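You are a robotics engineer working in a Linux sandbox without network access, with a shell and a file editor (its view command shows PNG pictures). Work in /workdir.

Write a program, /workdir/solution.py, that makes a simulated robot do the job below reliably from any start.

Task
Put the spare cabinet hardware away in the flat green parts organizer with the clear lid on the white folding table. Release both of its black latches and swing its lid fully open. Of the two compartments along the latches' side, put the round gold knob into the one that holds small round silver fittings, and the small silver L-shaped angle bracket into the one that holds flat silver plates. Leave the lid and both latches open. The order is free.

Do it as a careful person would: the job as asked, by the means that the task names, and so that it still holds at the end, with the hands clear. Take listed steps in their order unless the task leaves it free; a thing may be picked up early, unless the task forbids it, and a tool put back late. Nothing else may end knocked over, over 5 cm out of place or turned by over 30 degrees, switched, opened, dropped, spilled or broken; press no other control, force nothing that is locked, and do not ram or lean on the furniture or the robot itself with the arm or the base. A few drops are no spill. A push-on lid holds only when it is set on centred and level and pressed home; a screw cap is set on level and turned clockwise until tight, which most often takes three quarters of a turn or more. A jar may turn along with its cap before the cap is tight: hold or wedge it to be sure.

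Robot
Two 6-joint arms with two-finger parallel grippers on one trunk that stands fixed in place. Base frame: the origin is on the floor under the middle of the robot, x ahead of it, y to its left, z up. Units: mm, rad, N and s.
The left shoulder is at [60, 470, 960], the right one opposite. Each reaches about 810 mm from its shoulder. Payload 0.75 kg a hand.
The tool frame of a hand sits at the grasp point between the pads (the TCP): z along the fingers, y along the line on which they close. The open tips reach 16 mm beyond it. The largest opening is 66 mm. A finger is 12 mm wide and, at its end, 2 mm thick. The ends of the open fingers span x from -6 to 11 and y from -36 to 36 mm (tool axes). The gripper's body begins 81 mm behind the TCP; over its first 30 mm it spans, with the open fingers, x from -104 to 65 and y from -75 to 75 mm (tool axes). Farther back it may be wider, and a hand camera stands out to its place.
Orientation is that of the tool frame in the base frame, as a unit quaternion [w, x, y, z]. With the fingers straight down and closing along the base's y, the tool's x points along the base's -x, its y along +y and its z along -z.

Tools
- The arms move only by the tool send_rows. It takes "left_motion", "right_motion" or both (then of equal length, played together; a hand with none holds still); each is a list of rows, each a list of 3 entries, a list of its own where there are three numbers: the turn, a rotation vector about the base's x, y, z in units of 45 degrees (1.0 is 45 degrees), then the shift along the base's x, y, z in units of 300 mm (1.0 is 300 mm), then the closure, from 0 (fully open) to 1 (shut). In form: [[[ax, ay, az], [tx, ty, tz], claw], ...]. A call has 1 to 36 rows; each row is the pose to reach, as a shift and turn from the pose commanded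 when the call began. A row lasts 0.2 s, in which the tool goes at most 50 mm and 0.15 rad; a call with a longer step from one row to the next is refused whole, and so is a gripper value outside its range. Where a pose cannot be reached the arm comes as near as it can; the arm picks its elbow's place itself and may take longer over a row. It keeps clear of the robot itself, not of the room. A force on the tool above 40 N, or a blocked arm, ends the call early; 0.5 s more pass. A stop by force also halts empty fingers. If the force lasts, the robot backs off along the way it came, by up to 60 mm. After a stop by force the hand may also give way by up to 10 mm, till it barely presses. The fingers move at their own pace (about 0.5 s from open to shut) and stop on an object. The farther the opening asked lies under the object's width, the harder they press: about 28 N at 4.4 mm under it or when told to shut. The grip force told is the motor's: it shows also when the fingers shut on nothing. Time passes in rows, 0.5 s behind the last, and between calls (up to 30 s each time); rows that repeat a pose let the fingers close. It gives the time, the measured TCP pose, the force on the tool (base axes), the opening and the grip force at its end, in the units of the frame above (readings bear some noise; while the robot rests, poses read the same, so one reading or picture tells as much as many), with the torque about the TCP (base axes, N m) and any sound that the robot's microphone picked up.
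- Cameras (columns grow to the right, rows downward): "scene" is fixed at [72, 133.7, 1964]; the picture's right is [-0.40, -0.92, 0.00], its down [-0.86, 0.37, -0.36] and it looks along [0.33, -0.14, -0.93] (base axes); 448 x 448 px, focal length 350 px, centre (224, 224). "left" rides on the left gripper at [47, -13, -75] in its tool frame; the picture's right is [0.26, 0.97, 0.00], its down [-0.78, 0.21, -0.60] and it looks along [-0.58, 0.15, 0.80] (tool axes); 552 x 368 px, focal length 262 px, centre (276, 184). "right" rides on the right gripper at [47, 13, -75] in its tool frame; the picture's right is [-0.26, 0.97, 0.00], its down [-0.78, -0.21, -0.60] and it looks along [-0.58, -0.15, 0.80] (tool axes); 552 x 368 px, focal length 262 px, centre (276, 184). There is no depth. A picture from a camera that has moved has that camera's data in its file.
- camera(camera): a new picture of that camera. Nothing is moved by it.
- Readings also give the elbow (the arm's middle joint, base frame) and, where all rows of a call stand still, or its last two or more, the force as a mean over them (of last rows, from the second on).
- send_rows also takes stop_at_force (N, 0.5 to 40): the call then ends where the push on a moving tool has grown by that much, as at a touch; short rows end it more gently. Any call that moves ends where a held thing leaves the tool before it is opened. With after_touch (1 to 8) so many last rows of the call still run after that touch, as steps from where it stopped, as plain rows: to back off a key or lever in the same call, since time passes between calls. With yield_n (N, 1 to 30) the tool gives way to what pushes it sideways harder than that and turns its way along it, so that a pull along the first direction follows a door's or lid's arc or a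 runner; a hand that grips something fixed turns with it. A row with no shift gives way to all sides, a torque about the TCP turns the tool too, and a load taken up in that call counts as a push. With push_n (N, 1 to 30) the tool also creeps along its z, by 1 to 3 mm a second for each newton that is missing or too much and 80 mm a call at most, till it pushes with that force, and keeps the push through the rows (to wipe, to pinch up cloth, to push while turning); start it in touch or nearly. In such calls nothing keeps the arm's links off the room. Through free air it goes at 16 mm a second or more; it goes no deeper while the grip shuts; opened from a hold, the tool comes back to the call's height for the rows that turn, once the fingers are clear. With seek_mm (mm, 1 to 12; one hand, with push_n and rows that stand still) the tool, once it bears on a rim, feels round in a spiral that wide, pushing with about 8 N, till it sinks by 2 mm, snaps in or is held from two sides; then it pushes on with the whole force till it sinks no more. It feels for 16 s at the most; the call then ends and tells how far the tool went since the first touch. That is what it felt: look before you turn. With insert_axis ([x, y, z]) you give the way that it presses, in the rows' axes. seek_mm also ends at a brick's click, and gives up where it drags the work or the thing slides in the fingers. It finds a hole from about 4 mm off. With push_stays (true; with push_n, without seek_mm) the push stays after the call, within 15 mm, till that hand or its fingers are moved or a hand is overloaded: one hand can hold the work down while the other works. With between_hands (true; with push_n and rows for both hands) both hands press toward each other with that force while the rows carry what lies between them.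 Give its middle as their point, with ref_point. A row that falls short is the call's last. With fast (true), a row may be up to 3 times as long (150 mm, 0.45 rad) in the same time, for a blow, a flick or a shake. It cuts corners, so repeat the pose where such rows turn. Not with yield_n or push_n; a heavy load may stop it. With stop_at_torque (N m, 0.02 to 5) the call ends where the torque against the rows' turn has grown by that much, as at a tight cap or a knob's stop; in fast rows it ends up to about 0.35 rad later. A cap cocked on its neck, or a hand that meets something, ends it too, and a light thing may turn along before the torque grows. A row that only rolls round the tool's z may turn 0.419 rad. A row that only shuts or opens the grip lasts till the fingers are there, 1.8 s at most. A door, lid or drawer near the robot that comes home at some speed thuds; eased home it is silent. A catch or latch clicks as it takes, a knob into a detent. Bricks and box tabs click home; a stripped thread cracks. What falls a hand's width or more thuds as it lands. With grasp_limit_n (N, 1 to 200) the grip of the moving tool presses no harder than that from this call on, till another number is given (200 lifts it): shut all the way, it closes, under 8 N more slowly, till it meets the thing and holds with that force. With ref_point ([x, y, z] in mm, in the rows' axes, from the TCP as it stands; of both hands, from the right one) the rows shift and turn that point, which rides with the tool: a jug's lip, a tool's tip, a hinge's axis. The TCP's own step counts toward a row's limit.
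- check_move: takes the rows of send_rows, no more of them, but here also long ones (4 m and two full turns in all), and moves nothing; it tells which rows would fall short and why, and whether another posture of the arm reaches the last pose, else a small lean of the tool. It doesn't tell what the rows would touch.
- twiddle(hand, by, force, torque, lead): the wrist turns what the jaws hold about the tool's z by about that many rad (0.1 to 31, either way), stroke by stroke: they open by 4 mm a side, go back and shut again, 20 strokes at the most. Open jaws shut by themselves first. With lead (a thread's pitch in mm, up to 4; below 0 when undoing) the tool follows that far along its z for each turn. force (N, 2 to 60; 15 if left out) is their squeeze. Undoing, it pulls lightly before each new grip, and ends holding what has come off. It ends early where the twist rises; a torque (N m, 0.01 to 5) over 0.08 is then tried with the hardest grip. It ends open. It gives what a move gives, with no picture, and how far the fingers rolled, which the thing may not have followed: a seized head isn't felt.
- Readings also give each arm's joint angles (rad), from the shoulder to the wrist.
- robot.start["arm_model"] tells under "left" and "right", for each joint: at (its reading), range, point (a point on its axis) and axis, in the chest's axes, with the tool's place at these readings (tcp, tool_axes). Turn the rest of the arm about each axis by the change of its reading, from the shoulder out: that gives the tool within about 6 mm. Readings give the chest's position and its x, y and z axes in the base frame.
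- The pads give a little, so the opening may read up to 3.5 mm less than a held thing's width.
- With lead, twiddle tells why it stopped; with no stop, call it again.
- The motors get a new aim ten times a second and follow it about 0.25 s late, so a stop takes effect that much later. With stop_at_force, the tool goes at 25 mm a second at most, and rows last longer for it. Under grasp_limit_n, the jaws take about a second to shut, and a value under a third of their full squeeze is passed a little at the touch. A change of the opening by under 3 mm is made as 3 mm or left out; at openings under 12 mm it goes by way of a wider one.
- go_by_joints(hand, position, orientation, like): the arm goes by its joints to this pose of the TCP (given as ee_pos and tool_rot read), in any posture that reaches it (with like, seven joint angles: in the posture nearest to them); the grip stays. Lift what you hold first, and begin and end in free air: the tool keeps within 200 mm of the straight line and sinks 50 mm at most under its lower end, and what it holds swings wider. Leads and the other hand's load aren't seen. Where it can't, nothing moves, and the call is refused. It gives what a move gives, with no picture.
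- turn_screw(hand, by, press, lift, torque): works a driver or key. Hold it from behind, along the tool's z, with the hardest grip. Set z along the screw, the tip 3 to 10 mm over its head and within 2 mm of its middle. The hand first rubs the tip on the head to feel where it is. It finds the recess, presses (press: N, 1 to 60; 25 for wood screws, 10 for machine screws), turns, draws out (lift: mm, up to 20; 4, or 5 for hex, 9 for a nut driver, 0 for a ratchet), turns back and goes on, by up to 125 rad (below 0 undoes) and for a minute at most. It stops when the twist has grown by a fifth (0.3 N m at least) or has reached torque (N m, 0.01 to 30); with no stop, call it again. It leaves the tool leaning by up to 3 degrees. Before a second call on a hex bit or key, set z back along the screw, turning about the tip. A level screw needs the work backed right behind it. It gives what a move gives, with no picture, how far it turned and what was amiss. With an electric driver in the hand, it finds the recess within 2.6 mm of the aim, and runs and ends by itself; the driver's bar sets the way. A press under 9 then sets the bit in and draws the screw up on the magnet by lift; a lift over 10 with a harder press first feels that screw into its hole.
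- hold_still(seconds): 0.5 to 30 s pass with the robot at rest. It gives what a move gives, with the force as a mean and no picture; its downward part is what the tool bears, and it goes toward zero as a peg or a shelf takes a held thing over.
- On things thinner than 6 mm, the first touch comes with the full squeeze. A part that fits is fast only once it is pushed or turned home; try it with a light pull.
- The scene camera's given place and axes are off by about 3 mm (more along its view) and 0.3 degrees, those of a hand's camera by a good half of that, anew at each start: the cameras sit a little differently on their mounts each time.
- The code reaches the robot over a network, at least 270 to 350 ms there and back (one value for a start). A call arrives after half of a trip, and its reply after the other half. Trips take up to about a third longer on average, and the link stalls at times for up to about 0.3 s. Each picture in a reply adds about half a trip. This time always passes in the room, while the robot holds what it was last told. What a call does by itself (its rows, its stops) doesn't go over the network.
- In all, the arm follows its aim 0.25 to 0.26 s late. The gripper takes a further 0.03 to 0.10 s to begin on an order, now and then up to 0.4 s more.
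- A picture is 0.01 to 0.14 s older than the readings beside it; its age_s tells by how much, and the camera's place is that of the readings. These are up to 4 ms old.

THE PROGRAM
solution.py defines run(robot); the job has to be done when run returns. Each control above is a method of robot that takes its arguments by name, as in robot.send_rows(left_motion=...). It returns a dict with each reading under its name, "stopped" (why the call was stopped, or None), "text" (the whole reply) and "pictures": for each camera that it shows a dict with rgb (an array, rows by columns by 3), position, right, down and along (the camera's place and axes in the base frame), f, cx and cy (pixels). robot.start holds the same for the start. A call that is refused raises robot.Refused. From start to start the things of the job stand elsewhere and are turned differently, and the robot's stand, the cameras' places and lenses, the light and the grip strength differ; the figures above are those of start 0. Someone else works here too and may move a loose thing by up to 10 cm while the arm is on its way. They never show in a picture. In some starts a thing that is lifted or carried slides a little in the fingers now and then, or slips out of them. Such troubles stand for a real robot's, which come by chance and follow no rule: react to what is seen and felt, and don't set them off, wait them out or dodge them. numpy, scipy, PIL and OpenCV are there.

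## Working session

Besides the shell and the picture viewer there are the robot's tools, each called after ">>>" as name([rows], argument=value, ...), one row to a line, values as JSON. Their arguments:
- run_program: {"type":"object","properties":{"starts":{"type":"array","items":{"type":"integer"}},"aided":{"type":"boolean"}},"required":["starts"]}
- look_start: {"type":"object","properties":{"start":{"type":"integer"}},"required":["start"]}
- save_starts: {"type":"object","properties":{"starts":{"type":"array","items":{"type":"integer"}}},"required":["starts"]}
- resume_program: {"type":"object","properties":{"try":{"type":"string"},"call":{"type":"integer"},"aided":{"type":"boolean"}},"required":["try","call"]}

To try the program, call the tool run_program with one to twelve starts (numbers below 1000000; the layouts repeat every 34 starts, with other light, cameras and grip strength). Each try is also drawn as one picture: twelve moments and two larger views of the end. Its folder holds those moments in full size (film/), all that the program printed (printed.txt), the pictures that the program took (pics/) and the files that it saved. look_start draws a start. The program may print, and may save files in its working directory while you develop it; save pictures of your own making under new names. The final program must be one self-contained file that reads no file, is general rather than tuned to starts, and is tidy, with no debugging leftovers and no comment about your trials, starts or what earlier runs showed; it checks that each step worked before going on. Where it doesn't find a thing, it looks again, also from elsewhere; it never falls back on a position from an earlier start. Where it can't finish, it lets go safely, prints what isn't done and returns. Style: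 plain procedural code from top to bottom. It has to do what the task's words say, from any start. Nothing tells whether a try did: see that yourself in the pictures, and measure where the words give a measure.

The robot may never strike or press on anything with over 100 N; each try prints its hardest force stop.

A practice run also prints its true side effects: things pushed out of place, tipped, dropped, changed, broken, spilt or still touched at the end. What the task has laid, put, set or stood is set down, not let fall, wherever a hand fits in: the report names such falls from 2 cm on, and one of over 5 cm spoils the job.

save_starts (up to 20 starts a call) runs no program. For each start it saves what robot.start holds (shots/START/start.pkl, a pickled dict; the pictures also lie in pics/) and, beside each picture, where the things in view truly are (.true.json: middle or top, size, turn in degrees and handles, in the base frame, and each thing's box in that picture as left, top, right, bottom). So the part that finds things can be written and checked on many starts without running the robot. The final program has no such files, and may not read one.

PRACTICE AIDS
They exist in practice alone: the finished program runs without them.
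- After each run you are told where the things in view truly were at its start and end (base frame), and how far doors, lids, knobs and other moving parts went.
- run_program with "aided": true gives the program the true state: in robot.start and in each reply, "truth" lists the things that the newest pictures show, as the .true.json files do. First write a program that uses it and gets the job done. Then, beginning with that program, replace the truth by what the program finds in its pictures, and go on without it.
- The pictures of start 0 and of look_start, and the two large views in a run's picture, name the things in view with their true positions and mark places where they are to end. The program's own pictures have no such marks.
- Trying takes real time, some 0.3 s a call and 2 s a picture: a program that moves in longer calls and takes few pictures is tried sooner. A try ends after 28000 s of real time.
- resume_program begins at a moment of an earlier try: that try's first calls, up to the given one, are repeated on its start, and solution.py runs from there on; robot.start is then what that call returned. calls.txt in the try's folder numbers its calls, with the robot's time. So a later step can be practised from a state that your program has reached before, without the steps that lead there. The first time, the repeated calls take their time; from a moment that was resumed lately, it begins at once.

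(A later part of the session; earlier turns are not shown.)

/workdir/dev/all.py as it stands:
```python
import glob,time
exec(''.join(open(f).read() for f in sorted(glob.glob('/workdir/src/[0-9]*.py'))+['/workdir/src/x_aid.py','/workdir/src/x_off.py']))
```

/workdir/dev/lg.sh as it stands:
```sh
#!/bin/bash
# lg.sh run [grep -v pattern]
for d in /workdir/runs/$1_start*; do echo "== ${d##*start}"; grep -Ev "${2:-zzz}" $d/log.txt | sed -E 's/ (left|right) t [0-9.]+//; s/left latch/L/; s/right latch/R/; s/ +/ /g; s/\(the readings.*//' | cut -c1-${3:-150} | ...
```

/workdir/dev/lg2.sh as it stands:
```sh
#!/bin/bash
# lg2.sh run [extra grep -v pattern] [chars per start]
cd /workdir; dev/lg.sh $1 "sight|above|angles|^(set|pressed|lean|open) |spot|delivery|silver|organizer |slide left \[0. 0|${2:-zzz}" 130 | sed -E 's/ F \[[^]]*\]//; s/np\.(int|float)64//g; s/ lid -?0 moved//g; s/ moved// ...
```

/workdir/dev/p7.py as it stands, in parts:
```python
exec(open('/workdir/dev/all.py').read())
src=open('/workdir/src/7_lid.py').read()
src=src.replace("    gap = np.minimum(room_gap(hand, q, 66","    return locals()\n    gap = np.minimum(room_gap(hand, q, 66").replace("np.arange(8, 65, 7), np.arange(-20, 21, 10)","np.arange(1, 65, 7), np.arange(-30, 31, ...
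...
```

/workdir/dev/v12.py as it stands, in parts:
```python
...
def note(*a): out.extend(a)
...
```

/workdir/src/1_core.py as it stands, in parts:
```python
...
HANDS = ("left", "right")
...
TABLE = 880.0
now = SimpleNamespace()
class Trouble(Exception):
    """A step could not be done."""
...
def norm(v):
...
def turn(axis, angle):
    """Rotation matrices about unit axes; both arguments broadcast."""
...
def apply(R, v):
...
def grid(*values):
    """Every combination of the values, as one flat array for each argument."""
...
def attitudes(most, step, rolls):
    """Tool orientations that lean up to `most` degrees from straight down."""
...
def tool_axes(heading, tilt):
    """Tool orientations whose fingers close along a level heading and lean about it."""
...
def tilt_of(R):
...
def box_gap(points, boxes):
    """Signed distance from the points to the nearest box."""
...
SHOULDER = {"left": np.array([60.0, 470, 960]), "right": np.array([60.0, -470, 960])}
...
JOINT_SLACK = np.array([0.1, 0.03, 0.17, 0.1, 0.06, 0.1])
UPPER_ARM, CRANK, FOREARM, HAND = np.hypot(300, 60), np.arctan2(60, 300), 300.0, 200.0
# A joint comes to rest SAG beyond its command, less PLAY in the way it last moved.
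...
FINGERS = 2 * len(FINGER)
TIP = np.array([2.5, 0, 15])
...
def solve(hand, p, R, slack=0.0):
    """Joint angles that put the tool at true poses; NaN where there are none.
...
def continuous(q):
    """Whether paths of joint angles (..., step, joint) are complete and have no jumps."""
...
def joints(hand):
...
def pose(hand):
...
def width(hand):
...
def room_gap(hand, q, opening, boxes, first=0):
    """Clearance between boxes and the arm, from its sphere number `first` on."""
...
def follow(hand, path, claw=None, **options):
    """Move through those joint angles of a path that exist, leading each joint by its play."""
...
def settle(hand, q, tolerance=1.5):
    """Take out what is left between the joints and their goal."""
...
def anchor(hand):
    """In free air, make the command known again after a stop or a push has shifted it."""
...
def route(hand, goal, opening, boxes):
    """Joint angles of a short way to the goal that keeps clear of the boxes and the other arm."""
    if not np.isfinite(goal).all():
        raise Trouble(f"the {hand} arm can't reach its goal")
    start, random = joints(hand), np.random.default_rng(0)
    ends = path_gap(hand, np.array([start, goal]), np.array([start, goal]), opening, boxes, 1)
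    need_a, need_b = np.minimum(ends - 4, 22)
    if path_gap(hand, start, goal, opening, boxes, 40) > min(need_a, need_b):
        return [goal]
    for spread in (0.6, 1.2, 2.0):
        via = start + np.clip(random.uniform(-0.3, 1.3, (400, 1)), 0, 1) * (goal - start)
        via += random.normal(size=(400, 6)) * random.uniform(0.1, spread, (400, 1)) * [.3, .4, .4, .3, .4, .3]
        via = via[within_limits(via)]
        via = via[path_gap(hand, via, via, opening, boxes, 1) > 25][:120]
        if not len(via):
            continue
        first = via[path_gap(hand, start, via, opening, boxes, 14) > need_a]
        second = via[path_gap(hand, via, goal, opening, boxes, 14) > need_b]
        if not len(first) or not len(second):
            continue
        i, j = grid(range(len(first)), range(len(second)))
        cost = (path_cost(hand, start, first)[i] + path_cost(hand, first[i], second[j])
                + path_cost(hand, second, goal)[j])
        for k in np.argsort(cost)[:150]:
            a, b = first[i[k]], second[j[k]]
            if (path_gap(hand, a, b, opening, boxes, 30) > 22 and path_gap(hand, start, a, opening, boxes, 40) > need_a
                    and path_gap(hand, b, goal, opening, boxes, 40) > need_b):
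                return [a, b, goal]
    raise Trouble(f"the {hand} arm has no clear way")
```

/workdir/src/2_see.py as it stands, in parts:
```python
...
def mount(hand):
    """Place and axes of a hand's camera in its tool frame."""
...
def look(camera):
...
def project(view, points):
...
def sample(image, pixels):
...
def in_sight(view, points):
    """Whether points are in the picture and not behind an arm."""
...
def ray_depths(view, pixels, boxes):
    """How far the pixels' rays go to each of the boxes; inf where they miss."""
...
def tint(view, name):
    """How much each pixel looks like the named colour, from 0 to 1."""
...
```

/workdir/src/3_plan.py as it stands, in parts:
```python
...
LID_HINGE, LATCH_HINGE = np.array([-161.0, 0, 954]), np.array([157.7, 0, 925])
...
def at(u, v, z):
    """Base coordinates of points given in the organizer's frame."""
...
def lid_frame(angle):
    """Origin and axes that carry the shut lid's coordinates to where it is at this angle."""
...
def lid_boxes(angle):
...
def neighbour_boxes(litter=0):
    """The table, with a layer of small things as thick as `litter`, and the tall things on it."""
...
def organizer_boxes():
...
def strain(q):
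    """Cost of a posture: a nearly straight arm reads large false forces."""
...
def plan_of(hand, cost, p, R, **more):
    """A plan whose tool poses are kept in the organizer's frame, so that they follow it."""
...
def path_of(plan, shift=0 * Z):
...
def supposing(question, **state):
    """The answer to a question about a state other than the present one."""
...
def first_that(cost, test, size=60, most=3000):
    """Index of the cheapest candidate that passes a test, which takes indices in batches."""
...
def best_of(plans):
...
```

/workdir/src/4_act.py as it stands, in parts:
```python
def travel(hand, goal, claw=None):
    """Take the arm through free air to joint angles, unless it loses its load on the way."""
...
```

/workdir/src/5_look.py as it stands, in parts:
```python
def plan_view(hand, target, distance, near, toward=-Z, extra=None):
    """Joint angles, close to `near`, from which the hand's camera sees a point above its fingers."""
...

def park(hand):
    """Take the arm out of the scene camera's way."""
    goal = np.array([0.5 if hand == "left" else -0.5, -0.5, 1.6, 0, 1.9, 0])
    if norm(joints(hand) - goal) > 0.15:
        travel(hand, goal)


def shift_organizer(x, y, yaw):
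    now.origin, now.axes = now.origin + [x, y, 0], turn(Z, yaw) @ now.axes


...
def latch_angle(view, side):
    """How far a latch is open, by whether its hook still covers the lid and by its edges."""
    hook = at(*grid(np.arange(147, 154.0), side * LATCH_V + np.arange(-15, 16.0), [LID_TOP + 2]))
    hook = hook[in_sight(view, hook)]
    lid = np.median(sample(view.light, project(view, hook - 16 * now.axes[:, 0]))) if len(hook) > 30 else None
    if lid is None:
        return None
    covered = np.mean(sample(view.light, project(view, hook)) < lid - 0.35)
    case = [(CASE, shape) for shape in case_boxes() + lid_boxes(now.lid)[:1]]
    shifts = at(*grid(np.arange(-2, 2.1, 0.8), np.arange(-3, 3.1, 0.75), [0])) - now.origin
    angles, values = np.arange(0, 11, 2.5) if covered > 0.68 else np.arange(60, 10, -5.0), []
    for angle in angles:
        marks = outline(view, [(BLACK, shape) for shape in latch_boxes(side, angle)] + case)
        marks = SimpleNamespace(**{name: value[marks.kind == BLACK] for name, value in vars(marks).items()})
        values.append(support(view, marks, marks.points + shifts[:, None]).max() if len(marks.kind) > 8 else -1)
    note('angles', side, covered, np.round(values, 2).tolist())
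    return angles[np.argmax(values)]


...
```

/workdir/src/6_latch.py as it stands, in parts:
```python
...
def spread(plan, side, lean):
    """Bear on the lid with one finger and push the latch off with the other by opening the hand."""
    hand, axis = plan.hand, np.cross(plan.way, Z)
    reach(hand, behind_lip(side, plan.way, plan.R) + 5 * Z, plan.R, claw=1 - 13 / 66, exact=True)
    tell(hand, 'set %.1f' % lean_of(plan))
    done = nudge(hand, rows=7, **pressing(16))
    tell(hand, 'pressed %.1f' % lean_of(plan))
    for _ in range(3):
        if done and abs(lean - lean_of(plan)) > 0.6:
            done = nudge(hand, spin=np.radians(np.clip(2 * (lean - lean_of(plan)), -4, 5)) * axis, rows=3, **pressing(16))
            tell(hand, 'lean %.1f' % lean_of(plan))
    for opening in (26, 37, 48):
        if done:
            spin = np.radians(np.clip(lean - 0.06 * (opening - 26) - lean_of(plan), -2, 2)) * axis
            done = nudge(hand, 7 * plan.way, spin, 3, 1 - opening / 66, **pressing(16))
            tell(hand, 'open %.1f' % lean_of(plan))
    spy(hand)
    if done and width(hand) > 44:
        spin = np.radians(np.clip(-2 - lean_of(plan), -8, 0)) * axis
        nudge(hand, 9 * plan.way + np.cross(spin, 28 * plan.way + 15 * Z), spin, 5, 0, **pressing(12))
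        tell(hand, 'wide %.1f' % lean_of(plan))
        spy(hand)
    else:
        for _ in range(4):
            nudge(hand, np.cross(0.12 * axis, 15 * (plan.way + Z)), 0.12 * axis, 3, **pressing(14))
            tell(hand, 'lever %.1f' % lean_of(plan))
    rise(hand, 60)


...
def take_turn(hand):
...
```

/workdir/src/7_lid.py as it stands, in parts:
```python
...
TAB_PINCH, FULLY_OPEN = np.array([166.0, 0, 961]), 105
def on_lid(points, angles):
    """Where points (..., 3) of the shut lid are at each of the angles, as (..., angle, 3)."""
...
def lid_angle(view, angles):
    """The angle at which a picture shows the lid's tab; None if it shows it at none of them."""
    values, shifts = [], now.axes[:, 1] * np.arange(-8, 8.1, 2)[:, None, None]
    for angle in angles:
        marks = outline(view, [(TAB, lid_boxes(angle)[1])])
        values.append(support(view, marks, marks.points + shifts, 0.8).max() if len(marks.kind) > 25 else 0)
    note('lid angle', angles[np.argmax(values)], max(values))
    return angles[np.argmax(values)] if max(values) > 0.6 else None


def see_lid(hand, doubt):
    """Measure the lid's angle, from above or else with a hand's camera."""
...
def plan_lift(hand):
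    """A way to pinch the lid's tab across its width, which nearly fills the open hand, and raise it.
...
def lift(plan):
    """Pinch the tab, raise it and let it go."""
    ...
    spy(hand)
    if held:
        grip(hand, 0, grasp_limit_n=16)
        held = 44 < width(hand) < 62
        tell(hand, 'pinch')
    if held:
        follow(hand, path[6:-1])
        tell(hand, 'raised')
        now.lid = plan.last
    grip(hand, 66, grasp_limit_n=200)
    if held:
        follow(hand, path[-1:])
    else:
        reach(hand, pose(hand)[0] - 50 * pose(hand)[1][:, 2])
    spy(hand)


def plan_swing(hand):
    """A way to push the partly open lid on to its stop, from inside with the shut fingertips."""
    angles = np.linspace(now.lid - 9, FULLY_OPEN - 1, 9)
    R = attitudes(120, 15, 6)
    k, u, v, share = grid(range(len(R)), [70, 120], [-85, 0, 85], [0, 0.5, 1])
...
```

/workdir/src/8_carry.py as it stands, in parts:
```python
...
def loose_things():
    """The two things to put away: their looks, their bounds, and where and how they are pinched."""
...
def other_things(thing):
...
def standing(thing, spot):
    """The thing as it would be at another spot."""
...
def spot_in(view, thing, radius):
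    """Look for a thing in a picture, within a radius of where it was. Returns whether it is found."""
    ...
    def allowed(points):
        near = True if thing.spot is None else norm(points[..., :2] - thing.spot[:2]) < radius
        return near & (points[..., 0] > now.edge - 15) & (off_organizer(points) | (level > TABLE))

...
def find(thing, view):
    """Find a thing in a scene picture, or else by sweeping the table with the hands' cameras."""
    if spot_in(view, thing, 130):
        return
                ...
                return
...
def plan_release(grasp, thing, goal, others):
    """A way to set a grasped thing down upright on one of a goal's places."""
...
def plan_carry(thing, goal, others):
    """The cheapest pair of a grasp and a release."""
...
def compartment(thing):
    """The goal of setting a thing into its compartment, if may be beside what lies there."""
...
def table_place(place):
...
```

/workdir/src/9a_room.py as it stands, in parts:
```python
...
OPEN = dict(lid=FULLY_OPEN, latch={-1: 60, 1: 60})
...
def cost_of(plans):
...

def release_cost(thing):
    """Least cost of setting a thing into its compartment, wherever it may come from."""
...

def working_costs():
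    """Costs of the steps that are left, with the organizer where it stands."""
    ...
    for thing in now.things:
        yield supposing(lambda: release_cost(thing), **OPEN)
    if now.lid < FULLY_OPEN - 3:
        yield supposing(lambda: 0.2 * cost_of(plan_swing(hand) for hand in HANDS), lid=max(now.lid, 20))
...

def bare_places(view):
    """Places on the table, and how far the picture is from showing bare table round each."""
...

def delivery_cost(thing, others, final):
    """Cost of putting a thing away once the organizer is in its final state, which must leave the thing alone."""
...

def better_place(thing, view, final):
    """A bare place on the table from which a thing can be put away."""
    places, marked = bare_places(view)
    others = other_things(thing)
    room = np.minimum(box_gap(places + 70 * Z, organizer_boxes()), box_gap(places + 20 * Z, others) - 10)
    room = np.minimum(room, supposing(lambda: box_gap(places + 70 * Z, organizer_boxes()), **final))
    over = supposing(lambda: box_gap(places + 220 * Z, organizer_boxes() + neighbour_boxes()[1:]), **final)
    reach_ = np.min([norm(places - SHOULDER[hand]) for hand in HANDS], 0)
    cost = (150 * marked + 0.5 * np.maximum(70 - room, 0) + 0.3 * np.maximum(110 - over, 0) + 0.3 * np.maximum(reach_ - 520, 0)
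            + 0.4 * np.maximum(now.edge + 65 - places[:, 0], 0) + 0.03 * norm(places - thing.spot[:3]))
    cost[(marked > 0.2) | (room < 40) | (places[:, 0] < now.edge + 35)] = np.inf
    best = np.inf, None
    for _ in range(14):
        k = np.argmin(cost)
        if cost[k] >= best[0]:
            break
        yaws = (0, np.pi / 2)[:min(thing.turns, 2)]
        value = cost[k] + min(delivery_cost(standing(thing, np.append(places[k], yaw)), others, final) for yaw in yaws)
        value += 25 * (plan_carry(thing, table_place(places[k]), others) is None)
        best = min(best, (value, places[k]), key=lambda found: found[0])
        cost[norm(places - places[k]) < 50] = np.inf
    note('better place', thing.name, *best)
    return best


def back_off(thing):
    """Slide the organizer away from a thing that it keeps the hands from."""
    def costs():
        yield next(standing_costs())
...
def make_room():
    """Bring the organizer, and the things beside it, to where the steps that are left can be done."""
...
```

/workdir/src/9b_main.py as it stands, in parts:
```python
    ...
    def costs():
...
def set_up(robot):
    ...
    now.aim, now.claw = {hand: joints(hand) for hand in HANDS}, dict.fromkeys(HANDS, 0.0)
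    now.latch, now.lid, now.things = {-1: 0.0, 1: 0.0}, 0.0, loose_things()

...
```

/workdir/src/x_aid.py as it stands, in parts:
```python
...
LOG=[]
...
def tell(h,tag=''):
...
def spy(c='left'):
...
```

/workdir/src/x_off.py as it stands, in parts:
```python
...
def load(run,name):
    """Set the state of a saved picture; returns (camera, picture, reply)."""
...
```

```bash
cd /workdir; python - <<'E'
import re
def sub(f,a,b,n=1):
    s=open(f).read(); assert a in s,(f,a); open(f,'w').write(s.replace(a,b) if n==0 else s.replace(a,b,n))
def between(f,a,b,new):
    s=open(f).read(); i=s.index(a); j=s.index(b,i) if b else len(s); open(f,'w').write(s[:i]+new+s[j:])

# latch
sub('src/5_look.py','''    lid = np.median(sample(view.light, project(view, hook - 16 * now.axes[:, 0]))) if len(hook) > 30 else None
    if lid is None:
        return None
    covered = np.mean(sample(view.light, project(view, hook)) < lid - 0.35)
''','''    if len(hook) < 30:
        return None
    lid_like = view.light + 5 * cv2.GaussianBlur(view.green, (0, 0), 1)
    lid = np.median(sample(lid_like, project(view, hook - 16 * now.axes[:, 0])))
    covered = np.mean(sample(lid_like, project(view, hook)) < lid - 0.38)
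''')
sub('src/5_look.py','np.arange(147, 154.0)','np.arange(146, 153.0)')
sub('src/5_look.py','covered > 0.68','covered > 0.55')
between('src/6_latch.py','    if done and width(hand) > 44:','        for _ in range(4):','    if not done or width(hand) < 44:\n')

# route
sub('src/1_core.py','for spread in (0.6, 1.2, 2.0):','for spread in (0.6, 1.2, 2.0) * 4:')

# lid
sub('src/7_lid.py','''    note('lid angle', angles[np.argmax(values)], max(values))
    return angles[np.argmax(values)] if max(values) > 0.6 else None''','''    k = np.argmax(values - 0.005 * np.abs(angles - now.lid))
    note('lid angle', angles[k], values[k], angles[np.argmax(values)], max(values))
    return angles[k] if values[k] > 0.55 else None''')
sub('src/7_lid.py','        now.lid = plan.last\n','        now.lid = plan.last if width(hand) > 30 else now.lid\n')
between('src/7_lid.py','def plan_swing',None,'''def plan_swing(hand, last=FULLY_OPEN):
    """A way to push the partly open lid on to an angle, from inside with the shut fingertips."""
    angles = np.linspace(min(now.lid, 80) - 9, last, 9)
    R = attitudes(105, 15, 6)
    k, u, v, share = grid(range(len(R)), [70, 120], [-85, 0, 85], [0, 0.5, 1])
    keep = tilt_of(R)[k] > 40
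    k, u, v, share = k[keep], u[keep], v[keep], share[keep]
    R = turn(-now.axes[:, 1], np.radians(share[:, None] * (angles - last))) @ R[k, None]
    into = (R[..., 2] * np.array([lid_frame(angle)[1][:, 2] for angle in angles])).sum(-1)
    keep = into.min(1) > -0.05
    R, u, v = R[keep], u[keep], v[keep]
    tips = on_lid(np.stack([u, v, 0 * u + 950], -1), angles)
    tips = np.concatenate([tips[:, :1] - 60 * R[:, :1, :, 2], tips], 1)
    R = np.concatenate([R[:, :1], R], 1)
    p = tips - apply(R, TIP)
    q = solve(hand, p, R)
    cost = 0.2 * (120 - u) + 0.05 * np.abs(v) + strain(q).max(1) + 3 * norm(np.diff(q, axis=1)).sum(1)
    cost += 4 * norm(q[:, 0] - PARKED[hand]) + 0.1 * np.maximum(150 - (tips - 215 * R[..., 2])[..., 0].min(1), 0)
    cost[~continuous(q)] = np.inf

    def clear(i):
        gap = room_gap(hand, q[i], 0, neighbour_boxes(45) + organizer_boxes()[:-2]).min(1) - 20
        gap = np.minimum(gap, room_gap(hand, q[i, :2], 0, lid_boxes(now.lid)).min(1) - 20)
        for step, angle in enumerate(angles):
            gap = np.minimum(gap, room_gap(hand, q[i, step + 1], 0, lid_boxes(angle), FINGERS) - 10)
        return gap > 0

    k = first_that(cost, clear, most=1200)
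    return None if k is None else plan_of(hand, cost[k], p[k], R[k], last=last, u=u[k], v=v[k])


def swing(plan):
    """Push the lid over, and come back the same way."""
    hand, path = plan.hand, path_of(plan)
    travel(hand, path[0], 1)
    if follow(hand, path[1:]):
        settle(hand, path[-1], 4)
    p, R = pose(hand)
    tip = (p + R @ TIP - at(*LID_HINGE)) @ now.axes
    now.lid = np.clip(np.degrees(np.arctan2(tip[2], tip[0])), now.lid, FULLY_OPEN)
    tell(hand, 'swung %.1f' % np.degrees(np.arctan2(tip[2], tip[0])))
    spy('scene')
    anchor(hand)
    follow(hand, path[np.nanargmin(norm(path - joints(hand)))::-1])


def open_lid():
    """Raise the lid by its tab and push it over, until it is seen to be fully open."""
    last = FULLY_OPEN - 0.5
    for _ in range(9):
        shut = now.lid < 12
        plan = best_of(plan_lift(hand) if shut else plan_swing(hand, last) for hand in HANDS)
        if plan is None:
            make_room()
            continue
        note('lift' if shut else 'swing', plan.hand, plan.cost, *[(k, getattr(plan, k)) for k in ('tilt', 'roll', 'last', 'u', 'v') if hasattr(plan, k)])
        take_turn(plan.hand)
        if shut:
            lift(plan)
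        else:
            swing(plan)
        angle = see_lid(plan.hand, 45)
        now.lid = min(now.lid if angle is None else angle, FULLY_OPEN)
        if now.lid >= FULLY_OPEN - 2:
            return
        if now.lid < 12:
            make_room()
        elif not shut:
            last = min(last + min(FULLY_OPEN - now.lid, 4), FULLY_OPEN + 6)
    raise Trouble("the lid doesn't open")
''')
between('src/5_look.py','def park','def shift_organizer','''def park(hand):
    """Take the arm out of the scene camera's way."""
    if norm(joints(hand) - PARKED[hand]) > 0.15:
        travel(hand, PARKED[hand])


''')
sub('src/1_core.py','UPPER_ARM, CRANK,','PARKED = {"left": np.array([0.5, -0.5, 1.6, 0, 1.9, 0]), "right": np.array([-0.5, -0.5, 1.6, 0, 1.9, 0])}\nUPPER_ARM, CRANK,')

# finding near the organizer first
sub('src/8_carry.py','''        near = True if thing.spot is None else norm(points[..., :2] - thing.spot[:2]) < radius
''','''        near = norm(points[..., :2] - (now.origin if thing.spot is None else thing.spot)[:2]) < radius
''')
sub('src/8_carry.py','if spot_in(view, thing, 130):','if spot_in(view, thing, 350 if thing.spot is None else 130):')

# relocation
between('src/9a_room.py','def release_cost','def working_costs','''def release_cost(thing, hand):
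    """Least cost for a hand of setting a thing into its compartment, wherever it may come from."""
    best = np.inf
    for tilt in (0, 16, -16, 32, -32, 40, -40):
        if 0.012 * tilt ** 2 < best:
            grasp = SimpleNamespace(hand=hand, R=tool_axes(thing.spot[3], np.radians(tilt)))
            best = min(best, 0.012 * tilt ** 2 + cost_of([plan_release(grasp, thing, compartment(thing), [])]))
    return best


''')
sub('src/9a_room.py','''        yield supposing(lambda: release_cost(thing), **OPEN)
''','''        yield supposing(lambda: min(release_cost(thing, hand) + 25 * (norm(thing.spot[:3] - SHOULDER[hand]) > 640)
                                    for hand in HANDS), **OPEN)
''')
between('src/9a_room.py','def bare_places','def delivery_cost','''def table_views(hand):
    """Close views of the table on a hand's own side; they are taken once."""
    if hand not in now.table_views:
        now.table_views[hand] = []
        take_turn(hand)
        for x in (120, 250):
            goal = plan_view(hand, np.array([now.edge + x, SHOULDER[hand][1], TABLE]), 380, joints(hand),
                             extra=lambda R: 60 * np.abs(apply(R, mount(hand)[1][:, 0])[:, 0]))
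            if goal is not None:
                travel(hand, goal, 0)
                now.table_views[hand].append(look(hand))
    return now.table_views[hand]


def bare_places(views):
    """Places on the table, how far from bare it looks round each, and how far away large unknown things are."""
    x, y = np.meshgrid(np.arange(now.edge - 20, now.edge + 480, 3.0), np.arange(-900, 900, 3.0))
    points = np.stack([x, y, 0 * x + TABLE], -1)
    known = [(centre, axes, half + 20, 0) for centre, axes, half, _ in organizer_boxes() + neighbour_boxes()[1:]]
    disc = cv2.getStructuringElement(cv2.MORPH_ELLIPSE, (19, 19))
    marked, large = np.full(x.shape, np.nan), np.zeros(x.shape, np.uint8)
    for view in views:
        pixels = project(view, points)
        seen = in_sight(view, points) & np.isinf(ray_depths(view, pixels.reshape(-1, 2), known).min(-1)).reshape(x.shape)
        light, coloured = sample(view.light, pixels), 1 - sample(tint(view, "white"), pixels)
        rough = np.abs(cv2.GaussianBlur(light, (0, 0), 0.7) - cv2.GaussianBlur(light, (0, 0), 4))
        marked = np.where(seen, np.fmax(marked, np.maximum(coloured, np.clip(rough / 0.06 - 0.5, 0, 1))), marked)
        large |= cv2.morphologyEx(np.uint8(seen & (coloured > 0.9) & (x > now.edge + 30)), cv2.MORPH_OPEN, disc)
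    marked = cv2.filter2D(np.nan_to_num(marked, nan=1), -1, disc / disc.sum())
    apart = 3 * cv2.distanceTransform(1 - large, cv2.DIST_L2, 3)
    return points[::5, ::5].reshape(-1, 3), marked[::5, ::5].ravel(), apart[::5, ::5].ravel()


''')
between('src/9a_room.py','def better_place','def back_off','''def better_place(thing, view, final):
    """A bare place on the table from which a thing can be put away, and what it costs."""
    releases = {hand: supposing(lambda: release_cost(thing, hand), **final) for hand in HANDS}
    hands = [hand for hand in HANDS if releases[hand] < min(releases.values()) + 25]
    places, marked, apart = bare_places([view] + [close for hand in hands for close in table_views(hand)])
    others = other_things(thing)
    room = np.minimum(box_gap(places + 70 * Z, organizer_boxes()), box_gap(places + 20 * Z, others) - 10)
    room = np.minimum(room, supposing(lambda: box_gap(places + 70 * Z, organizer_boxes()), **final))
    over = supposing(lambda: box_gap(places + 220 * Z, organizer_boxes() + neighbour_boxes()[1:]), **final)
    cost = (150 * marked + 0.5 * np.maximum(70 - room, 0) + 0.3 * np.maximum(110 - over, 0) + 0.4 * np.maximum(130 - apart, 0)
            + 0.4 * np.maximum(now.edge + 65 - places[:, 0], 0) + 0.03 * norm(places - thing.spot[:3]))
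    cost[(marked > 0.2) | (room < 40) | (places[:, 0] < now.edge + 35)] = np.inf
    least = cost + np.min([releases[hand] + 0.2 * np.maximum(norm(places - SHOULDER[hand]) - 540, 0) for hand in HANDS], 0)
    best = np.inf, None
    for _ in range(16):
        k = np.argmin(least)
        if least[k] >= best[0]:
            break
        yaws = (0, np.pi / 2)[:min(thing.turns, 2)]
        value = cost[k] + min(delivery_cost(standing(thing, np.append(places[k], yaw)), others, final) for yaw in yaws)
        value += 25 * (plan_carry(thing, table_place(places[k]), others) is None)
        best = min(best, (value, places[k]), key=lambda found: found[0])
        least[norm(places - places[k]) < 40] = np.inf
    note('better place', thing.name, *best)
    return best


''')
sub('src/9b_main.py','now.latch, now.lid, now.things = {-1: 0.0, 1: 0.0}, 0.0, loose_things()','now.latch, now.lid, now.things, now.table_views = {-1: 0.0, 1: 0.0}, 0.0, loose_things(), {}')
s=open('src/x_aid.py').read()
s+='''
def dump(name,**more):
    pack=lambda v:SimpleNamespace(**{k:(x.astype('float16') if getattr(x,'size',0)>999 else x) for k,x in vars(v).items()})
    st={k:v for k,v in vars(now).items() if k not in('robot','table_views','reading')}
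    st['reading']={k:v for k,v in now.reading.items() if k not in('pictures','truth')}
    st['table_views']={h:[pack(v) for v in vs] for h,vs in now.table_views.items()}
    pickle.dump(dict(state=st,**{k:pack(v) if hasattr(v,'light') else v for k,v in more.items()}),open('%s%03d.pkl'%(name,len(LOG)),'wb'))
'''
open('src/x_aid.py','w').write(s)
sub('src/9a_room.py',"    others = other_things(thing)\n    room =","    dump('place', view=view, thing=thing, final=final)\n    others = other_things(thing)\n    room =")
s=open('src/x_off.py').read()
s+='''
def undump(f):
    import os
    d=pickle.load(open(f,'rb')); un=lambda v:SimpleNamespace(**{k:(x.astype('float32') if getattr(x,'size',0)>999 else x) for k,x in vars(v).items()})
    class Rb: start=pickle.load(open(os.path.dirname(f)+'/start.pkl','rb'))
    vars(now).update(d['state']); now.robot=Rb; now.table_views={h:[un(v) for v in vs] for h,vs in now.table_views.items()}
    return {k:un(v) if hasattr(v,'light') else v for k,v in d.items()}
def dump(*a,**k): pass
'''
open('src/x_off.py','w').write(s)
E
export OMP_NUM_THREADS=1; python dev/v12.py; ./mk e22
```

```text
0 0 1.00 | 0 0 1.00 | 21 20 0.00 | 22 25 0.00 | 27 25 0.00 | 28 30 0.00 | 29 30 0.04 | 31 30 0.04 | 31 35 0.03 | 32 30 0.00 | 32 35 0.00 | 44 50 0.00 | 60 50 0.00 | 60 60 0.00 | 60 60 0.00 | 60 60 0.00 | 60 60 0.00 | 60 60 0.09 | 60 60 0.09 | 60 60 0.12
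```

>>> run_program(starts=[19,11,7,22,0,1], aided=true)

```text
start 19: the program ran to its end; ended at 378 s after 211 calls; force stops 0; side effects: none; picture: runs/028_start19/film.png
truly, at the start (base frame, mm): organizer left latch middle [465.0, 127.0, 957.0], turned to 0.0 degrees (shut 0.0, open 60.0); organizer right latch middle [335.0, 127.0, 957.0], turned to 0.0 degrees (shut 0.0, open 60.0); organizer lid middle [400.0, -31.0, 970.0], turned to -0.0 degrees (shut 0.0, open 105.0); brass cabinet knob middle [408.0, 229.0, 893.0], turned -102.0 degrees; organizer's front right compartment top [343.0, 43.0, 884.0], turned -178.0 degrees; angle bracket middle [326.0, 179.0, 900.0], turned 173.0 degrees; organizer's front left compartment top [457.0, 43.0, 884.0], turned -178.0 degrees; green parts cup middle [370.0, 460.0, 935.0], turned -90.0 degrees; impact driver middle [430.0, -300.0, 1018.0], turned 10.0 degrees; cam fitting middle [355.0, 475.0, 890.0], turned -95.0 degrees; cam fitting middle [354.0, 446.0, 890.0], turned -88.0 degrees; twist drill bit middle [350.0, -470.0, 884.0], turned -90.0 degrees; cam fitting middle [385.0, 475.0, 890.0], turned -93.0 degrees; cam fitting middle [386.0, 444.0, 890.0], turned -93.0 degrees; impact driver chuck middle [509.0, -286.0, 1071.0], turned to 0.0 degrees (shut 0.0, open 360.0); carpenter pencil middle [367.0, 380.0, 883.0], turned 0.0 degrees
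truly, at the end (base frame, mm): organizer left latch middle [426.0, 185.0, 941.0], turned to 60.0 degrees (shut 0.0, open 60.0); organizer right latch middle [297.0, 161.0, 954.0], turned to 23.4 degrees (shut 0.0, open 60.0); organizer lid middle [389.0, -223.0, 1105.0], turned to 105.0 degrees (shut 0.0, open 105.0); brass cabinet knob middle [312.0, 82.0, 897.0], turned -124.0 degrees; organizer's front right compartment top [312.0, 65.0, 884.0], turned -174.0 degrees; angle bracket middle [430.0, 78.0, 907.0], turned -14.0 degrees; organizer's front left compartment top [426.0, 73.0, 884.0], turned -174.0 degrees; green parts cup middle [370.0, 460.0, 935.0], turned -90.0 degrees; twist drill bit middle [350.0, -470.0, 884.0], turned -90.0 degrees; impact driver middle [430.0, -300.0, 1018.0], turned 10.0 degrees; carpenter pencil middle [368.0, 380.0, 883.0], turned 0.0 degrees; lid middle [600.0, -490.0, 1120.0], turned -90.0 degrees; cup hinge middle [400.0, 300.0, 888.0], turned -30.0 degrees; water bottle middle [600.0, -490.0, 1001.0], turned -90.0 degrees; impact driver battery middle [435.0, -299.0, 908.0], turned 10.0 degrees
truly, parts that move: organizer left latch turns from 0 (shut) to 60 (open) degrees: 0 at the start, 0 to 60 on the way, 60 at the end; organizer right latch turns from 0 (shut) to 60 (open) degrees: 0 at the start, 0 to 60 on the way, 23.4 at the end; organizer lid turns from 0 (shut) to 105 (open) degrees: -0 at the start, -0 to 105 on the way, 105 at the end; impact driver chuck turns from 0 (shut) to 360 (open) degrees: 0 at the start, 0 to 0 on the way, 0 at the end; open hinge carton right flap turns from 0 (shut) to 120 (open) degrees: 92 at the start, 92 to 92 on the way, 92 at the end; open hinge carton front flap turns from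 0 (shut) to 120 (open) degrees: 61.9 at the start, 61.4 to 61.9 on the way, 61.4 at the end; impact driver battery release catch turns from 0 (shut) to 14 (open) degrees: -0 at the start, -0 to -0 on the way, -0 at the end
cpu 63 t 377

start 11: the program ran to its end; ended at 400 s after 202 calls; force stops 0; side effects: bracket is still touched; picture: runs/028_start11/film.png
truly, at the start (base frame, mm): organizer left latch middle [328.0, -107.0, 957.0], turned to 0.0 degrees (shut 0.0, open 60.0); organizer right latch middle [457.0, -117.0, 957.0], turned to 0.0 degrees (shut 0.0, open 60.0); organizer lid middle [406.0, 45.0, 970.0], turned to -0.0 degrees (shut 0.0, open 105.0); brass cabinet knob middle [382.0, 277.0, 893.0], turned -122.0 degrees; organizer's front right compartment top [456.0, -33.0, 884.0], turned -3.0 degrees; angle bracket middle [311.0, 272.0, 900.0], turned 131.0 degrees; organizer's front left compartment top [343.0, -24.0, 884.0], turned -3.0 degrees; green parts cup middle [320.0, 510.0, 935.0], turned -90.0 degrees; lid middle [550.0, -440.0, 1120.0], turned -90.0 degrees; impact driver middle [380.0, -250.0, 1018.0], turned 10.0 degrees; cam fitting middle [304.0, 496.0, 890.0], turned -88.0 degrees; cam fitting middle [336.0, 494.0, 890.0], turned -93.0 degrees; cam fitting middle [305.0, 525.0, 890.0], turned -95.0 degrees; cam fitting middle [335.0, 525.0, 890.0], turned -93.0 degrees; carpenter pencil middle [317.0, 430.0, 883.0], turned 0.0 degrees; twist drill bit middle [300.0, -420.0, 884.0], turned -90.0 degrees
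truly, at the end (base frame, mm): organizer left latch middle [258.0, -118.0, 941.0], turned to 58.9 degrees (shut 0.0, open 60.0); organizer right latch middle [382.0, -157.0, 941.0], turned to 60.0 degrees (shut 0.0, open 60.0); organizer lid middle [441.0, 247.0, 1105.0], turned to 105.0 degrees (shut 0.0, open 105.0); brass cabinet knob middle [437.0, 525.0, 893.0], turned -170.0 degrees; organizer's front right compartment top [407.0, -49.0, 884.0], turned -16.0 degrees; angle bracket middle [510.0, 512.0, 958.0], turned -94.0 degrees; organizer's front left compartment top [299.0, -14.0, 884.0], turned -16.0 degrees; open hinge carton front flap middle [614.0, 570.0, 986.0], turned to 61.3 degrees (shut 0.0, open 120.0); hinge pack middle [520.0, 450.0, 893.0], turned 3.0 degrees; hinge pack middle [510.0, 425.0, 919.0], turned 9.0 degrees; hinge pack middle [490.0, 402.0, 893.0], turned 1.0 degrees; plinth clip pack middle [400.0, 640.0, 896.0], turned 0.0 degrees; open hinge carton right flap middle [692.0, 542.0, 991.0], turned to 94.9 degrees (shut 0.0, open 120.0); open hinge carton middle [683.0, 585.0, 915.0], turned -77.0 degrees; green parts cup middle [320.0, 510.0, 935.0], turned -90.0 degrees; cedar shim middle [730.0, 460.0, 884.0], turned 0.0 degrees
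truly, parts that move: organizer left latch turns from 0 (shut) to 60 (open) degrees: 0 at the start, 0 to 58.9 on the way, 58.9 at the end; organizer right latch turns from 0 (shut) to 60 (open) degrees: 0 at the start, 0 to 60 on the way, 60 at the end; organizer lid turns from 0 (shut) to 105 (open) degrees: -0 at the start, -0 to 105 on the way, 105 at the end; impact driver chuck turns from 0 (shut) to 360 (open) degrees: 0 at the start, 0 to 0 on the way, 0 at the end; open hinge carton front flap turns from 0 (shut) to 120 (open) degrees: 62 at the start, 61.3 to 62 on the way, 61.3 at the end; open hinge carton right flap turns from 0 (shut) to 120 (open) degrees: 92 at the start, 92 to 94.9 on the way, 94.9 at the end; impact driver battery release catch turns from 0 (shut) to 14 (open) degrees: -0 at the start, -0 to -0 on the way, -0 at the end; impact driver direction switch slides from 0 (shut) to 7 (open) mm: 0 at the start, 0 to 0 on the way, 0 at the end
TROUBLE the left arm has no clear way
cpu 87 t 388

start 7: the program ran to its end; ended at 136 s after 50 calls; force stops 0; side effects: knob brass is still touched; picture: runs/028_start7/film.png
truly, at the start (base frame, mm): organizer left latch middle [419.0, -166.0, 957.0], turned to 0.0 degrees (shut 0.0, open 60.0); organizer right latch middle [548.0, -179.0, 957.0], turned to 0.0 degrees (shut 0.0, open 60.0); organizer lid middle [500.0, -16.0, 970.0], turned to -0.0 degrees (shut 0.0, open 105.0); brass cabinet knob middle [458.0, 212.0, 893.0], turned -1.0 degrees; organizer's front right compartment top [549.0, -95.0, 884.0], turned -4.0 degrees; angle bracket middle [323.0, 211.0, 900.0], turned -96.0 degrees; green parts cup middle [370.0, 460.0, 935.0], turned -90.0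 degrees; impact driver middle [430.0, -300.0, 1018.0], turned 10.0 degrees; cam fitting middle [355.0, 475.0, 890.0], turned -95.0 degrees; cam fitting middle [354.0, 446.0, 890.0], turned -88.0 degrees; twist drill bit middle [350.0, -470.0, 884.0], turned -90.0 degrees; cam fitting middle [385.0, 475.0, 890.0], turned -93.0 degrees; cam fitting middle [386.0, 444.0, 890.0], turned -93.0 degrees; impact driver chuck middle [509.0, -286.0, 1071.0], turned to 0.0 degrees (shut 0.0, open 360.0); carpenter pencil middle [367.0, 380.0, 883.0], turned 0.0 degrees; lid middle [600.0, -490.0, 1120.0], turned -90.0 degrees
truly, at the end (base frame, mm): organizer left latch middle [419.0, -166.0, 957.0], turned to 0.0 degrees (shut 0.0, open 60.0); organizer right latch middle [548.0, -179.0, 957.0], turned to 0.0 degrees (shut 0.0, open 60.0); organizer lid middle [500.0, -16.0, 970.0], turned to -0.0 degrees (shut 0.0, open 105.0); brass cabinet knob middle [417.0, -2.0, 1046.0], turned -6.0 degrees; organizer's front right compartment top [549.0, -95.0, 884.0], turned -4.0 degrees; angle bracket middle [323.0, 211.0, 900.0], turned -96.0 degrees; organizer's front left compartment top [435.0, -84.0, 884.0], turned -4.0 degrees; hinge mounting plate middle [415.0, -50.0, 889.0], turned -1.0 degrees; door damper middle [443.0, 38.0, 891.0], turned -2.0 degrees; parts organizer middle [499.0, -18.0, 916.0], turned -6.0 degrees; hinge mounting plate middle [463.0, -55.0, 889.0], turned -7.0 degrees; hinge mounting plate middle [408.0, -113.0, 889.0], turned -6.0 degrees; door damper middle [450.0, 101.0, 891.0], turned -4.0 degrees; hinge mounting plate middle [456.0, -117.0, 889.0], turned -4.0 degrees; cam fitting middle [528.0, -63.0, 890.0], turned -11.0 degrees; fluted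 dowel middle [539.0, 30.0, 889.0], turned -2.0 degrees
truly, parts that move: organizer left latch turns from 0 (shut) to 60 (open) degrees: 0 at the start, 0 to 0 on the way, 0 at the end; organizer right latch turns from 0 (shut) to 60 (open) degrees: 0 at the start, 0 to 0 on the way, 0 at the end; organizer lid turns from 0 (shut) to 105 (open) degrees: -0 at the start, -0 to -0 on the way, -0 at the end; impact driver chuck turns from 0 (shut) to 360 (open) degrees: 0 at the start, 0 to 0 on the way, 0 at the end; impact driver direction switch slides from 0 (shut) to 7 (open) mm: 0 at the start, 0 to 0 on the way, 0 at the end; impact driver battery release catch turns from 0 (shut) to 14 (open) degrees: -0 at the start, -0 to -0 on the way, -0 at the end; impact driver trigger slides from 0 (shut) to 8 (open) mm: -0 at the start, -0 to -0 on the way, -0 at the end
TROUBLE the right arm has no clear way
cpu 57 t 125

start 22: the program ran to its end; ended at 117 s after 53 calls; force stops 0; side effects: knob brass is still touched; picture: runs/028_start22/film.png
truly, at the start (base frame, mm): organizer left latch middle [459.0, -210.0, 957.0], turned to 0.0 degrees (shut 0.0, open 60.0); organizer right latch middle [588.0, -192.0, 957.0], turned to 0.0 degrees (shut 0.0, open 60.0); organizer lid middle [501.0, -45.0, 970.0], turned to -0.0 degrees (shut 0.0, open 105.0); brass cabinet knob middle [544.0, 229.0, 893.0], turned -97.0 degrees; organizer's front right compartment top [568.0, -110.0, 884.0], turned 10.0 degrees; angle bracket middle [431.0, 207.0, 900.0], turned -24.0 degrees; organizer's front left compartment top [455.0, -126.0, 884.0], turned 10.0 degrees; green parts cup middle [470.0, 460.0, 935.0], turned -90.0 degrees; impact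 driver middle [530.0, -300.0, 1018.0], turned 10.0 degrees; twist drill bit middle [450.0, -470.0, 884.0], turned -90.0 degrees; cam fitting middle [485.0, 475.0, 890.0], turned -93.0 degrees; cam fitting middle [486.0, 444.0, 890.0], turned -93.0 degrees; carpenter pencil middle [467.0, 380.0, 883.0], turned 0.0 degrees; impact driver chuck middle [609.0, -286.0, 1071.0], turned to 0.0 degrees (shut 0.0, open 360.0); cup hinge middle [500.0, 300.0, 888.0], turned -30.0 degrees; impact driver battery middle [535.0, -299.0, 908.0], turned 10.0 degrees
truly, at the end (base frame, mm): organizer left latch middle [459.0, -210.0, 957.0], turned to 0.0 degrees (shut 0.0, open 60.0); organizer right latch middle [588.0, -192.0, 957.0], turned to 0.0 degrees (shut 0.0, open 60.0); organizer lid middle [502.0, -45.0, 970.0], turned to -0.0 degrees (shut 0.0, open 105.0); brass cabinet knob middle [409.0, 8.0, 1040.0], turned -57.0 degrees; organizer's front right compartment top [569.0, -110.0, 884.0], turned 10.0 degrees; angle bracket middle [431.0, 207.0, 900.0], turned -24.0 degrees; organizer's front left compartment top [456.0, -126.0, 884.0], turned 10.0 degrees; door damper middle [434.0, -6.0, 891.0], turned 11.0 degrees; door damper middle [425.0, 57.0, 891.0], turned 10.0 degrees; parts organizer middle [502.0, -47.0, 916.0], turned 8.0 degrees; hinge mounting plate middle [427.0, -98.0, 889.0], turned 13.0 degrees; fluted dowel middle [528.0, 9.0, 889.0], turned 12.0 degrees; hinge mounting plate middle [475.0, -91.0, 889.0], turned 7.0 degrees; fluted dowel middle [520.0, 70.0, 889.0], turned 13.0 degrees; cam fitting middle [541.0, -83.0, 890.0], turned 3.0 degrees; fluted dowel middle [575.0, 16.0, 889.0], turned 5.0 degrees
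truly, parts that move: organizer left latch turns from 0 (shut) to 60 (open) degrees: 0 at the start, 0 to 0 on the way, 0 at the end; organizer right latch turns from 0 (shut) to 60 (open) degrees: 0 at the start, 0 to 0 on the way, 0 at the end; organizer lid turns from 0 (shut) to 105 (open) degrees: -0 at the start, -0 to -0 on the way, -0 at the end; impact driver chuck turns from 0 (shut) to 360 (open) degrees: 0 at the start, 0 to 0 on the way, 0 at the end; impact driver battery release catch turns from 0 (shut) to 14 (open) degrees: -0 at the start, -0 to -0 on the way, -0 at the end; impact driver direction switch slides from 0 (shut) to 7 (open) mm: 0 at the start, 0 to 0 on the way, 0 at the end; impact driver trigger slides from 0 (shut) to 8 (open) mm: -0 at the start, -0 to -0 on the way, -0 at the end
TROUBLE the right arm has no clear way
cpu 39 t 104

start 0: the program ran to its end; ended at 316 s after 151 calls; force stops 0; side effects: organizer was pushed out of place; picture: runs/028_start0/film.png
truly, at the start (base frame, mm): organizer left latch middle [516.0, 66.0, 957.0], turned to 0.0 degrees (shut 0.0, open 60.0); organizer right latch middle [386.0, 71.0, 957.0], turned to 0.0 degrees (shut 0.0, open 60.0); organizer lid middle [445.0, -89.0, 970.0], turned to -0.0 degrees (shut 0.0, open 105.0); brass cabinet knob middle [444.0, 148.0, 893.0], turned 87.0 degrees; angle bracket middle [509.0, 147.0, 900.0], turned -115.0 degrees; organizer's front left compartment top [505.0, -17.0, 884.0], turned 180.0 degrees; impact driver middle [480.0, -350.0, 1018.0], turned 10.0 degrees; green parts cup middle [420.0, 410.0, 935.0], turned -90.0 degrees; twist drill bit middle [400.0, -520.0, 884.0], turned -90.0 degrees; cam fitting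 middle [435.0, 425.0, 890.0], turned -93.0 degrees; impact driver chuck middle [559.0, -336.0, 1071.0], turned to 0.0 degrees (shut 0.0, open 360.0); cam fitting middle [436.0, 394.0, 890.0], turned -93.0 degrees; carpenter pencil middle [417.0, 330.0, 883.0], turned 0.0 degrees; impact driver battery middle [485.0, -349.0, 908.0], turned 10.0 degrees; plinth clip pack middle [500.0, 540.0, 896.0], turned 0.0 degrees; lid middle [650.0, -540.0, 1120.0], turned -90.0 degrees
truly, at the end (base frame, mm): organizer left latch middle [465.0, 147.0, 941.0], turned to 60.0 degrees (shut 0.0, open 60.0); organizer right latch middle [335.0, 137.0, 941.0], turned to 60.0 degrees (shut 0.0, open 60.0); organizer lid middle [430.0, -254.0, 1108.0], turned to 102.2 degrees (shut 0.0, open 105.0); brass cabinet knob middle [379.0, 165.0, 893.0], turned 94.0 degrees; organizer's front right compartment top [351.0, 26.0, 884.0], turned -174.0 degrees; angle bracket middle [394.0, 229.0, 900.0], turned -118.0 degrees; organizer's front left compartment top [465.0, 35.0, 884.0], turned -174.0 degrees; twist drill bit middle [400.0, -520.0, 884.0], turned -90.0 degrees; green parts cup middle [420.0, 410.0, 935.0], turned -90.0 degrees; impact driver middle [480.0, -350.0, 1018.0], turned 10.0 degrees; plinth clip pack middle [500.0, 540.0, 896.0], turned 0.0 degrees; impact driver chuck middle [559.0, -336.0, 1071.0], turned to 0.0 degrees (shut 0.0, open 360.0); lid middle [650.0, -540.0, 1120.0], turned -90.0 degrees; carpenter pencil middle [418.0, 330.0, 883.0], turned 0.0 degrees; impact driver battery middle [485.0, -349.0, 908.0], turned 10.0 degrees
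truly, parts that move: organizer left latch turns from 0 (shut) to 60 (open) degrees: 0 at the start, 0 to 60 on the way, 60 at the end; organizer right latch turns from 0 (shut) to 60 (open) degrees: 0 at the start, 0 to 60 on the way, 60 at the end; organizer lid turns from 0 (shut) to 105 (open) degrees: -0 at the start, -0 to 102.2 on the way, 102.2 at the end; impact driver chuck turns from 0 (shut) to 360 (open) degrees: 0 at the start, 0 to 0 on the way, 0 at the end; open hinge carton front flap turns from 0 (shut) to 120 (open) degrees: 62 at the start, 62 to 62 on the way, 62 at the end; open hinge carton right flap turns from 0 (shut) to 120 (open) degrees: 92 at the start, 92 to 92 on the way, 92 at the end; impact driver direction switch slides from 0 (shut) to 7 (open) mm: 0 at the start, 0 to 0 on the way, 0 at the end; impact driver trigger slides from 0 (shut) to 8 (open) mm: -0 at the start, -0 to -0 on the way, -0 at the end
TROUBLE the right arm has no clear way
cpu 78 t 304

start 1: the program ran to its end; ended at 321 s after 178 calls; force stops 0; side effects: none; picture: runs/028_start1/film.png
truly, at the start (base frame, mm): organizer left latch middle [467.0, 89.0, 957.0], turned to 0.0 degrees (shut 0.0, open 60.0); organizer right latch middle [337.0, 79.0, 957.0], turned to 0.0 degrees (shut 0.0, open 60.0); organizer lid middle [414.0, -73.0, 970.0], turned to -0.0 degrees (shut 0.0, open 105.0); brass cabinet knob middle [405.0, 222.0, 893.0], turned 88.0 degrees; organizer's front right compartment top [351.0, -3.0, 884.0], turned -174.0 degrees; angle bracket middle [339.0, 206.0, 900.0], turned -102.0 degrees; green parts cup middle [370.0, 460.0, 935.0], turned -90.0 degrees; impact driver middle [430.0, -300.0, 1018.0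], turned 10.0 degrees; cam fitting middle [355.0, 475.0, 890.0], turned -95.0 degrees; cam fitting middle [354.0, 446.0, 890.0], turned -88.0 degrees; twist drill bit middle [350.0, -470.0, 884.0], turned -90.0 degrees; cam fitting middle [385.0, 475.0, 890.0], turned -93.0 degrees; cam fitting middle [386.0, 444.0, 890.0], turned -93.0 degrees; impact driver chuck middle [509.0, -286.0, 1071.0], turned to 0.0 degrees (shut 0.0, open 360.0); carpenter pencil middle [367.0, 380.0, 883.0], turned 0.0 degrees; lid middle [600.0, -490.0, 1120.0], turned -90.0 degrees
truly, at the end (base frame, mm): organizer left latch middle [448.0, 160.0, 941.0], turned to 60.0 degrees (shut 0.0, open 60.0); organizer right latch middle [319.0, 149.0, 941.0], turned to 60.0 degrees (shut 0.0, open 60.0); organizer lid middle [416.0, -248.0, 1105.0], turned to 105.0 degrees (shut 0.0, open 105.0); brass cabinet knob middle [336.0, 32.0, 897.0], turned -18.0 degrees; organizer's front right compartment top [336.0, 39.0, 884.0], turned -173.0 degrees; angle bracket middle [448.0, 41.0, 907.0], turned -9.0 degrees; organizer's front left compartment top [449.0, 48.0, 884.0], turned -173.0 degrees; green parts cup middle [370.0, 460.0, 935.0], turned -90.0 degrees; twist drill bit middle [350.0, -470.0, 884.0], turned -90.0 degrees; impact driver middle [430.0, -300.0, 1018.0], turned 10.0 degrees; lid middle [600.0, -490.0, 1120.0], turned -90.0 degrees; carpenter pencil middle [368.0, 380.0, 883.0], turned 0.0 degrees; impact driver chuck middle [509.0, -286.0, 1071.0], turned to 0.0 degrees (shut 0.0, open 360.0); water bottle middle [600.0, -490.0, 1001.0], turned -90.0 degrees; impact driver battery middle [435.0, -299.0, 908.0], turned 10.0 degrees; cup hinge middle [400.0, 300.0, 888.0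], turned -30.0 degrees
truly, parts that move: organizer left latch turns from 0 (shut) to 60 (open) degrees: 0 at the start, 0 to 60 on the way, 60 at the end; organizer right latch turns from 0 (shut) to 60 (open) degrees: 0 at the start, 0 to 60 on the way, 60 at the end; organizer lid turns from 0 (shut) to 105 (open) degrees: -0 at the start, -0 to 105 on the way, 105 at the end; impact driver chuck turns from 0 (shut) to 360 (open) degrees: 0 at the start, 0 to 0 on the way, 0 at the end; impact driver battery release catch turns from 0 (shut) to 14 (open) degrees: -0 at the start, -0 to -0 on the way, -0 at the end
TROUBLE the right arm has no clear way
cpu 52 t 309
```

```bash
cd /workdir; dev/lg2.sh 024 'to tab|^pinch|at thing|spread|^flat|^drag ' 2200
```

```text
== *; grep: /workdir/runs/024_start*/log.txt: No such file or directory
```

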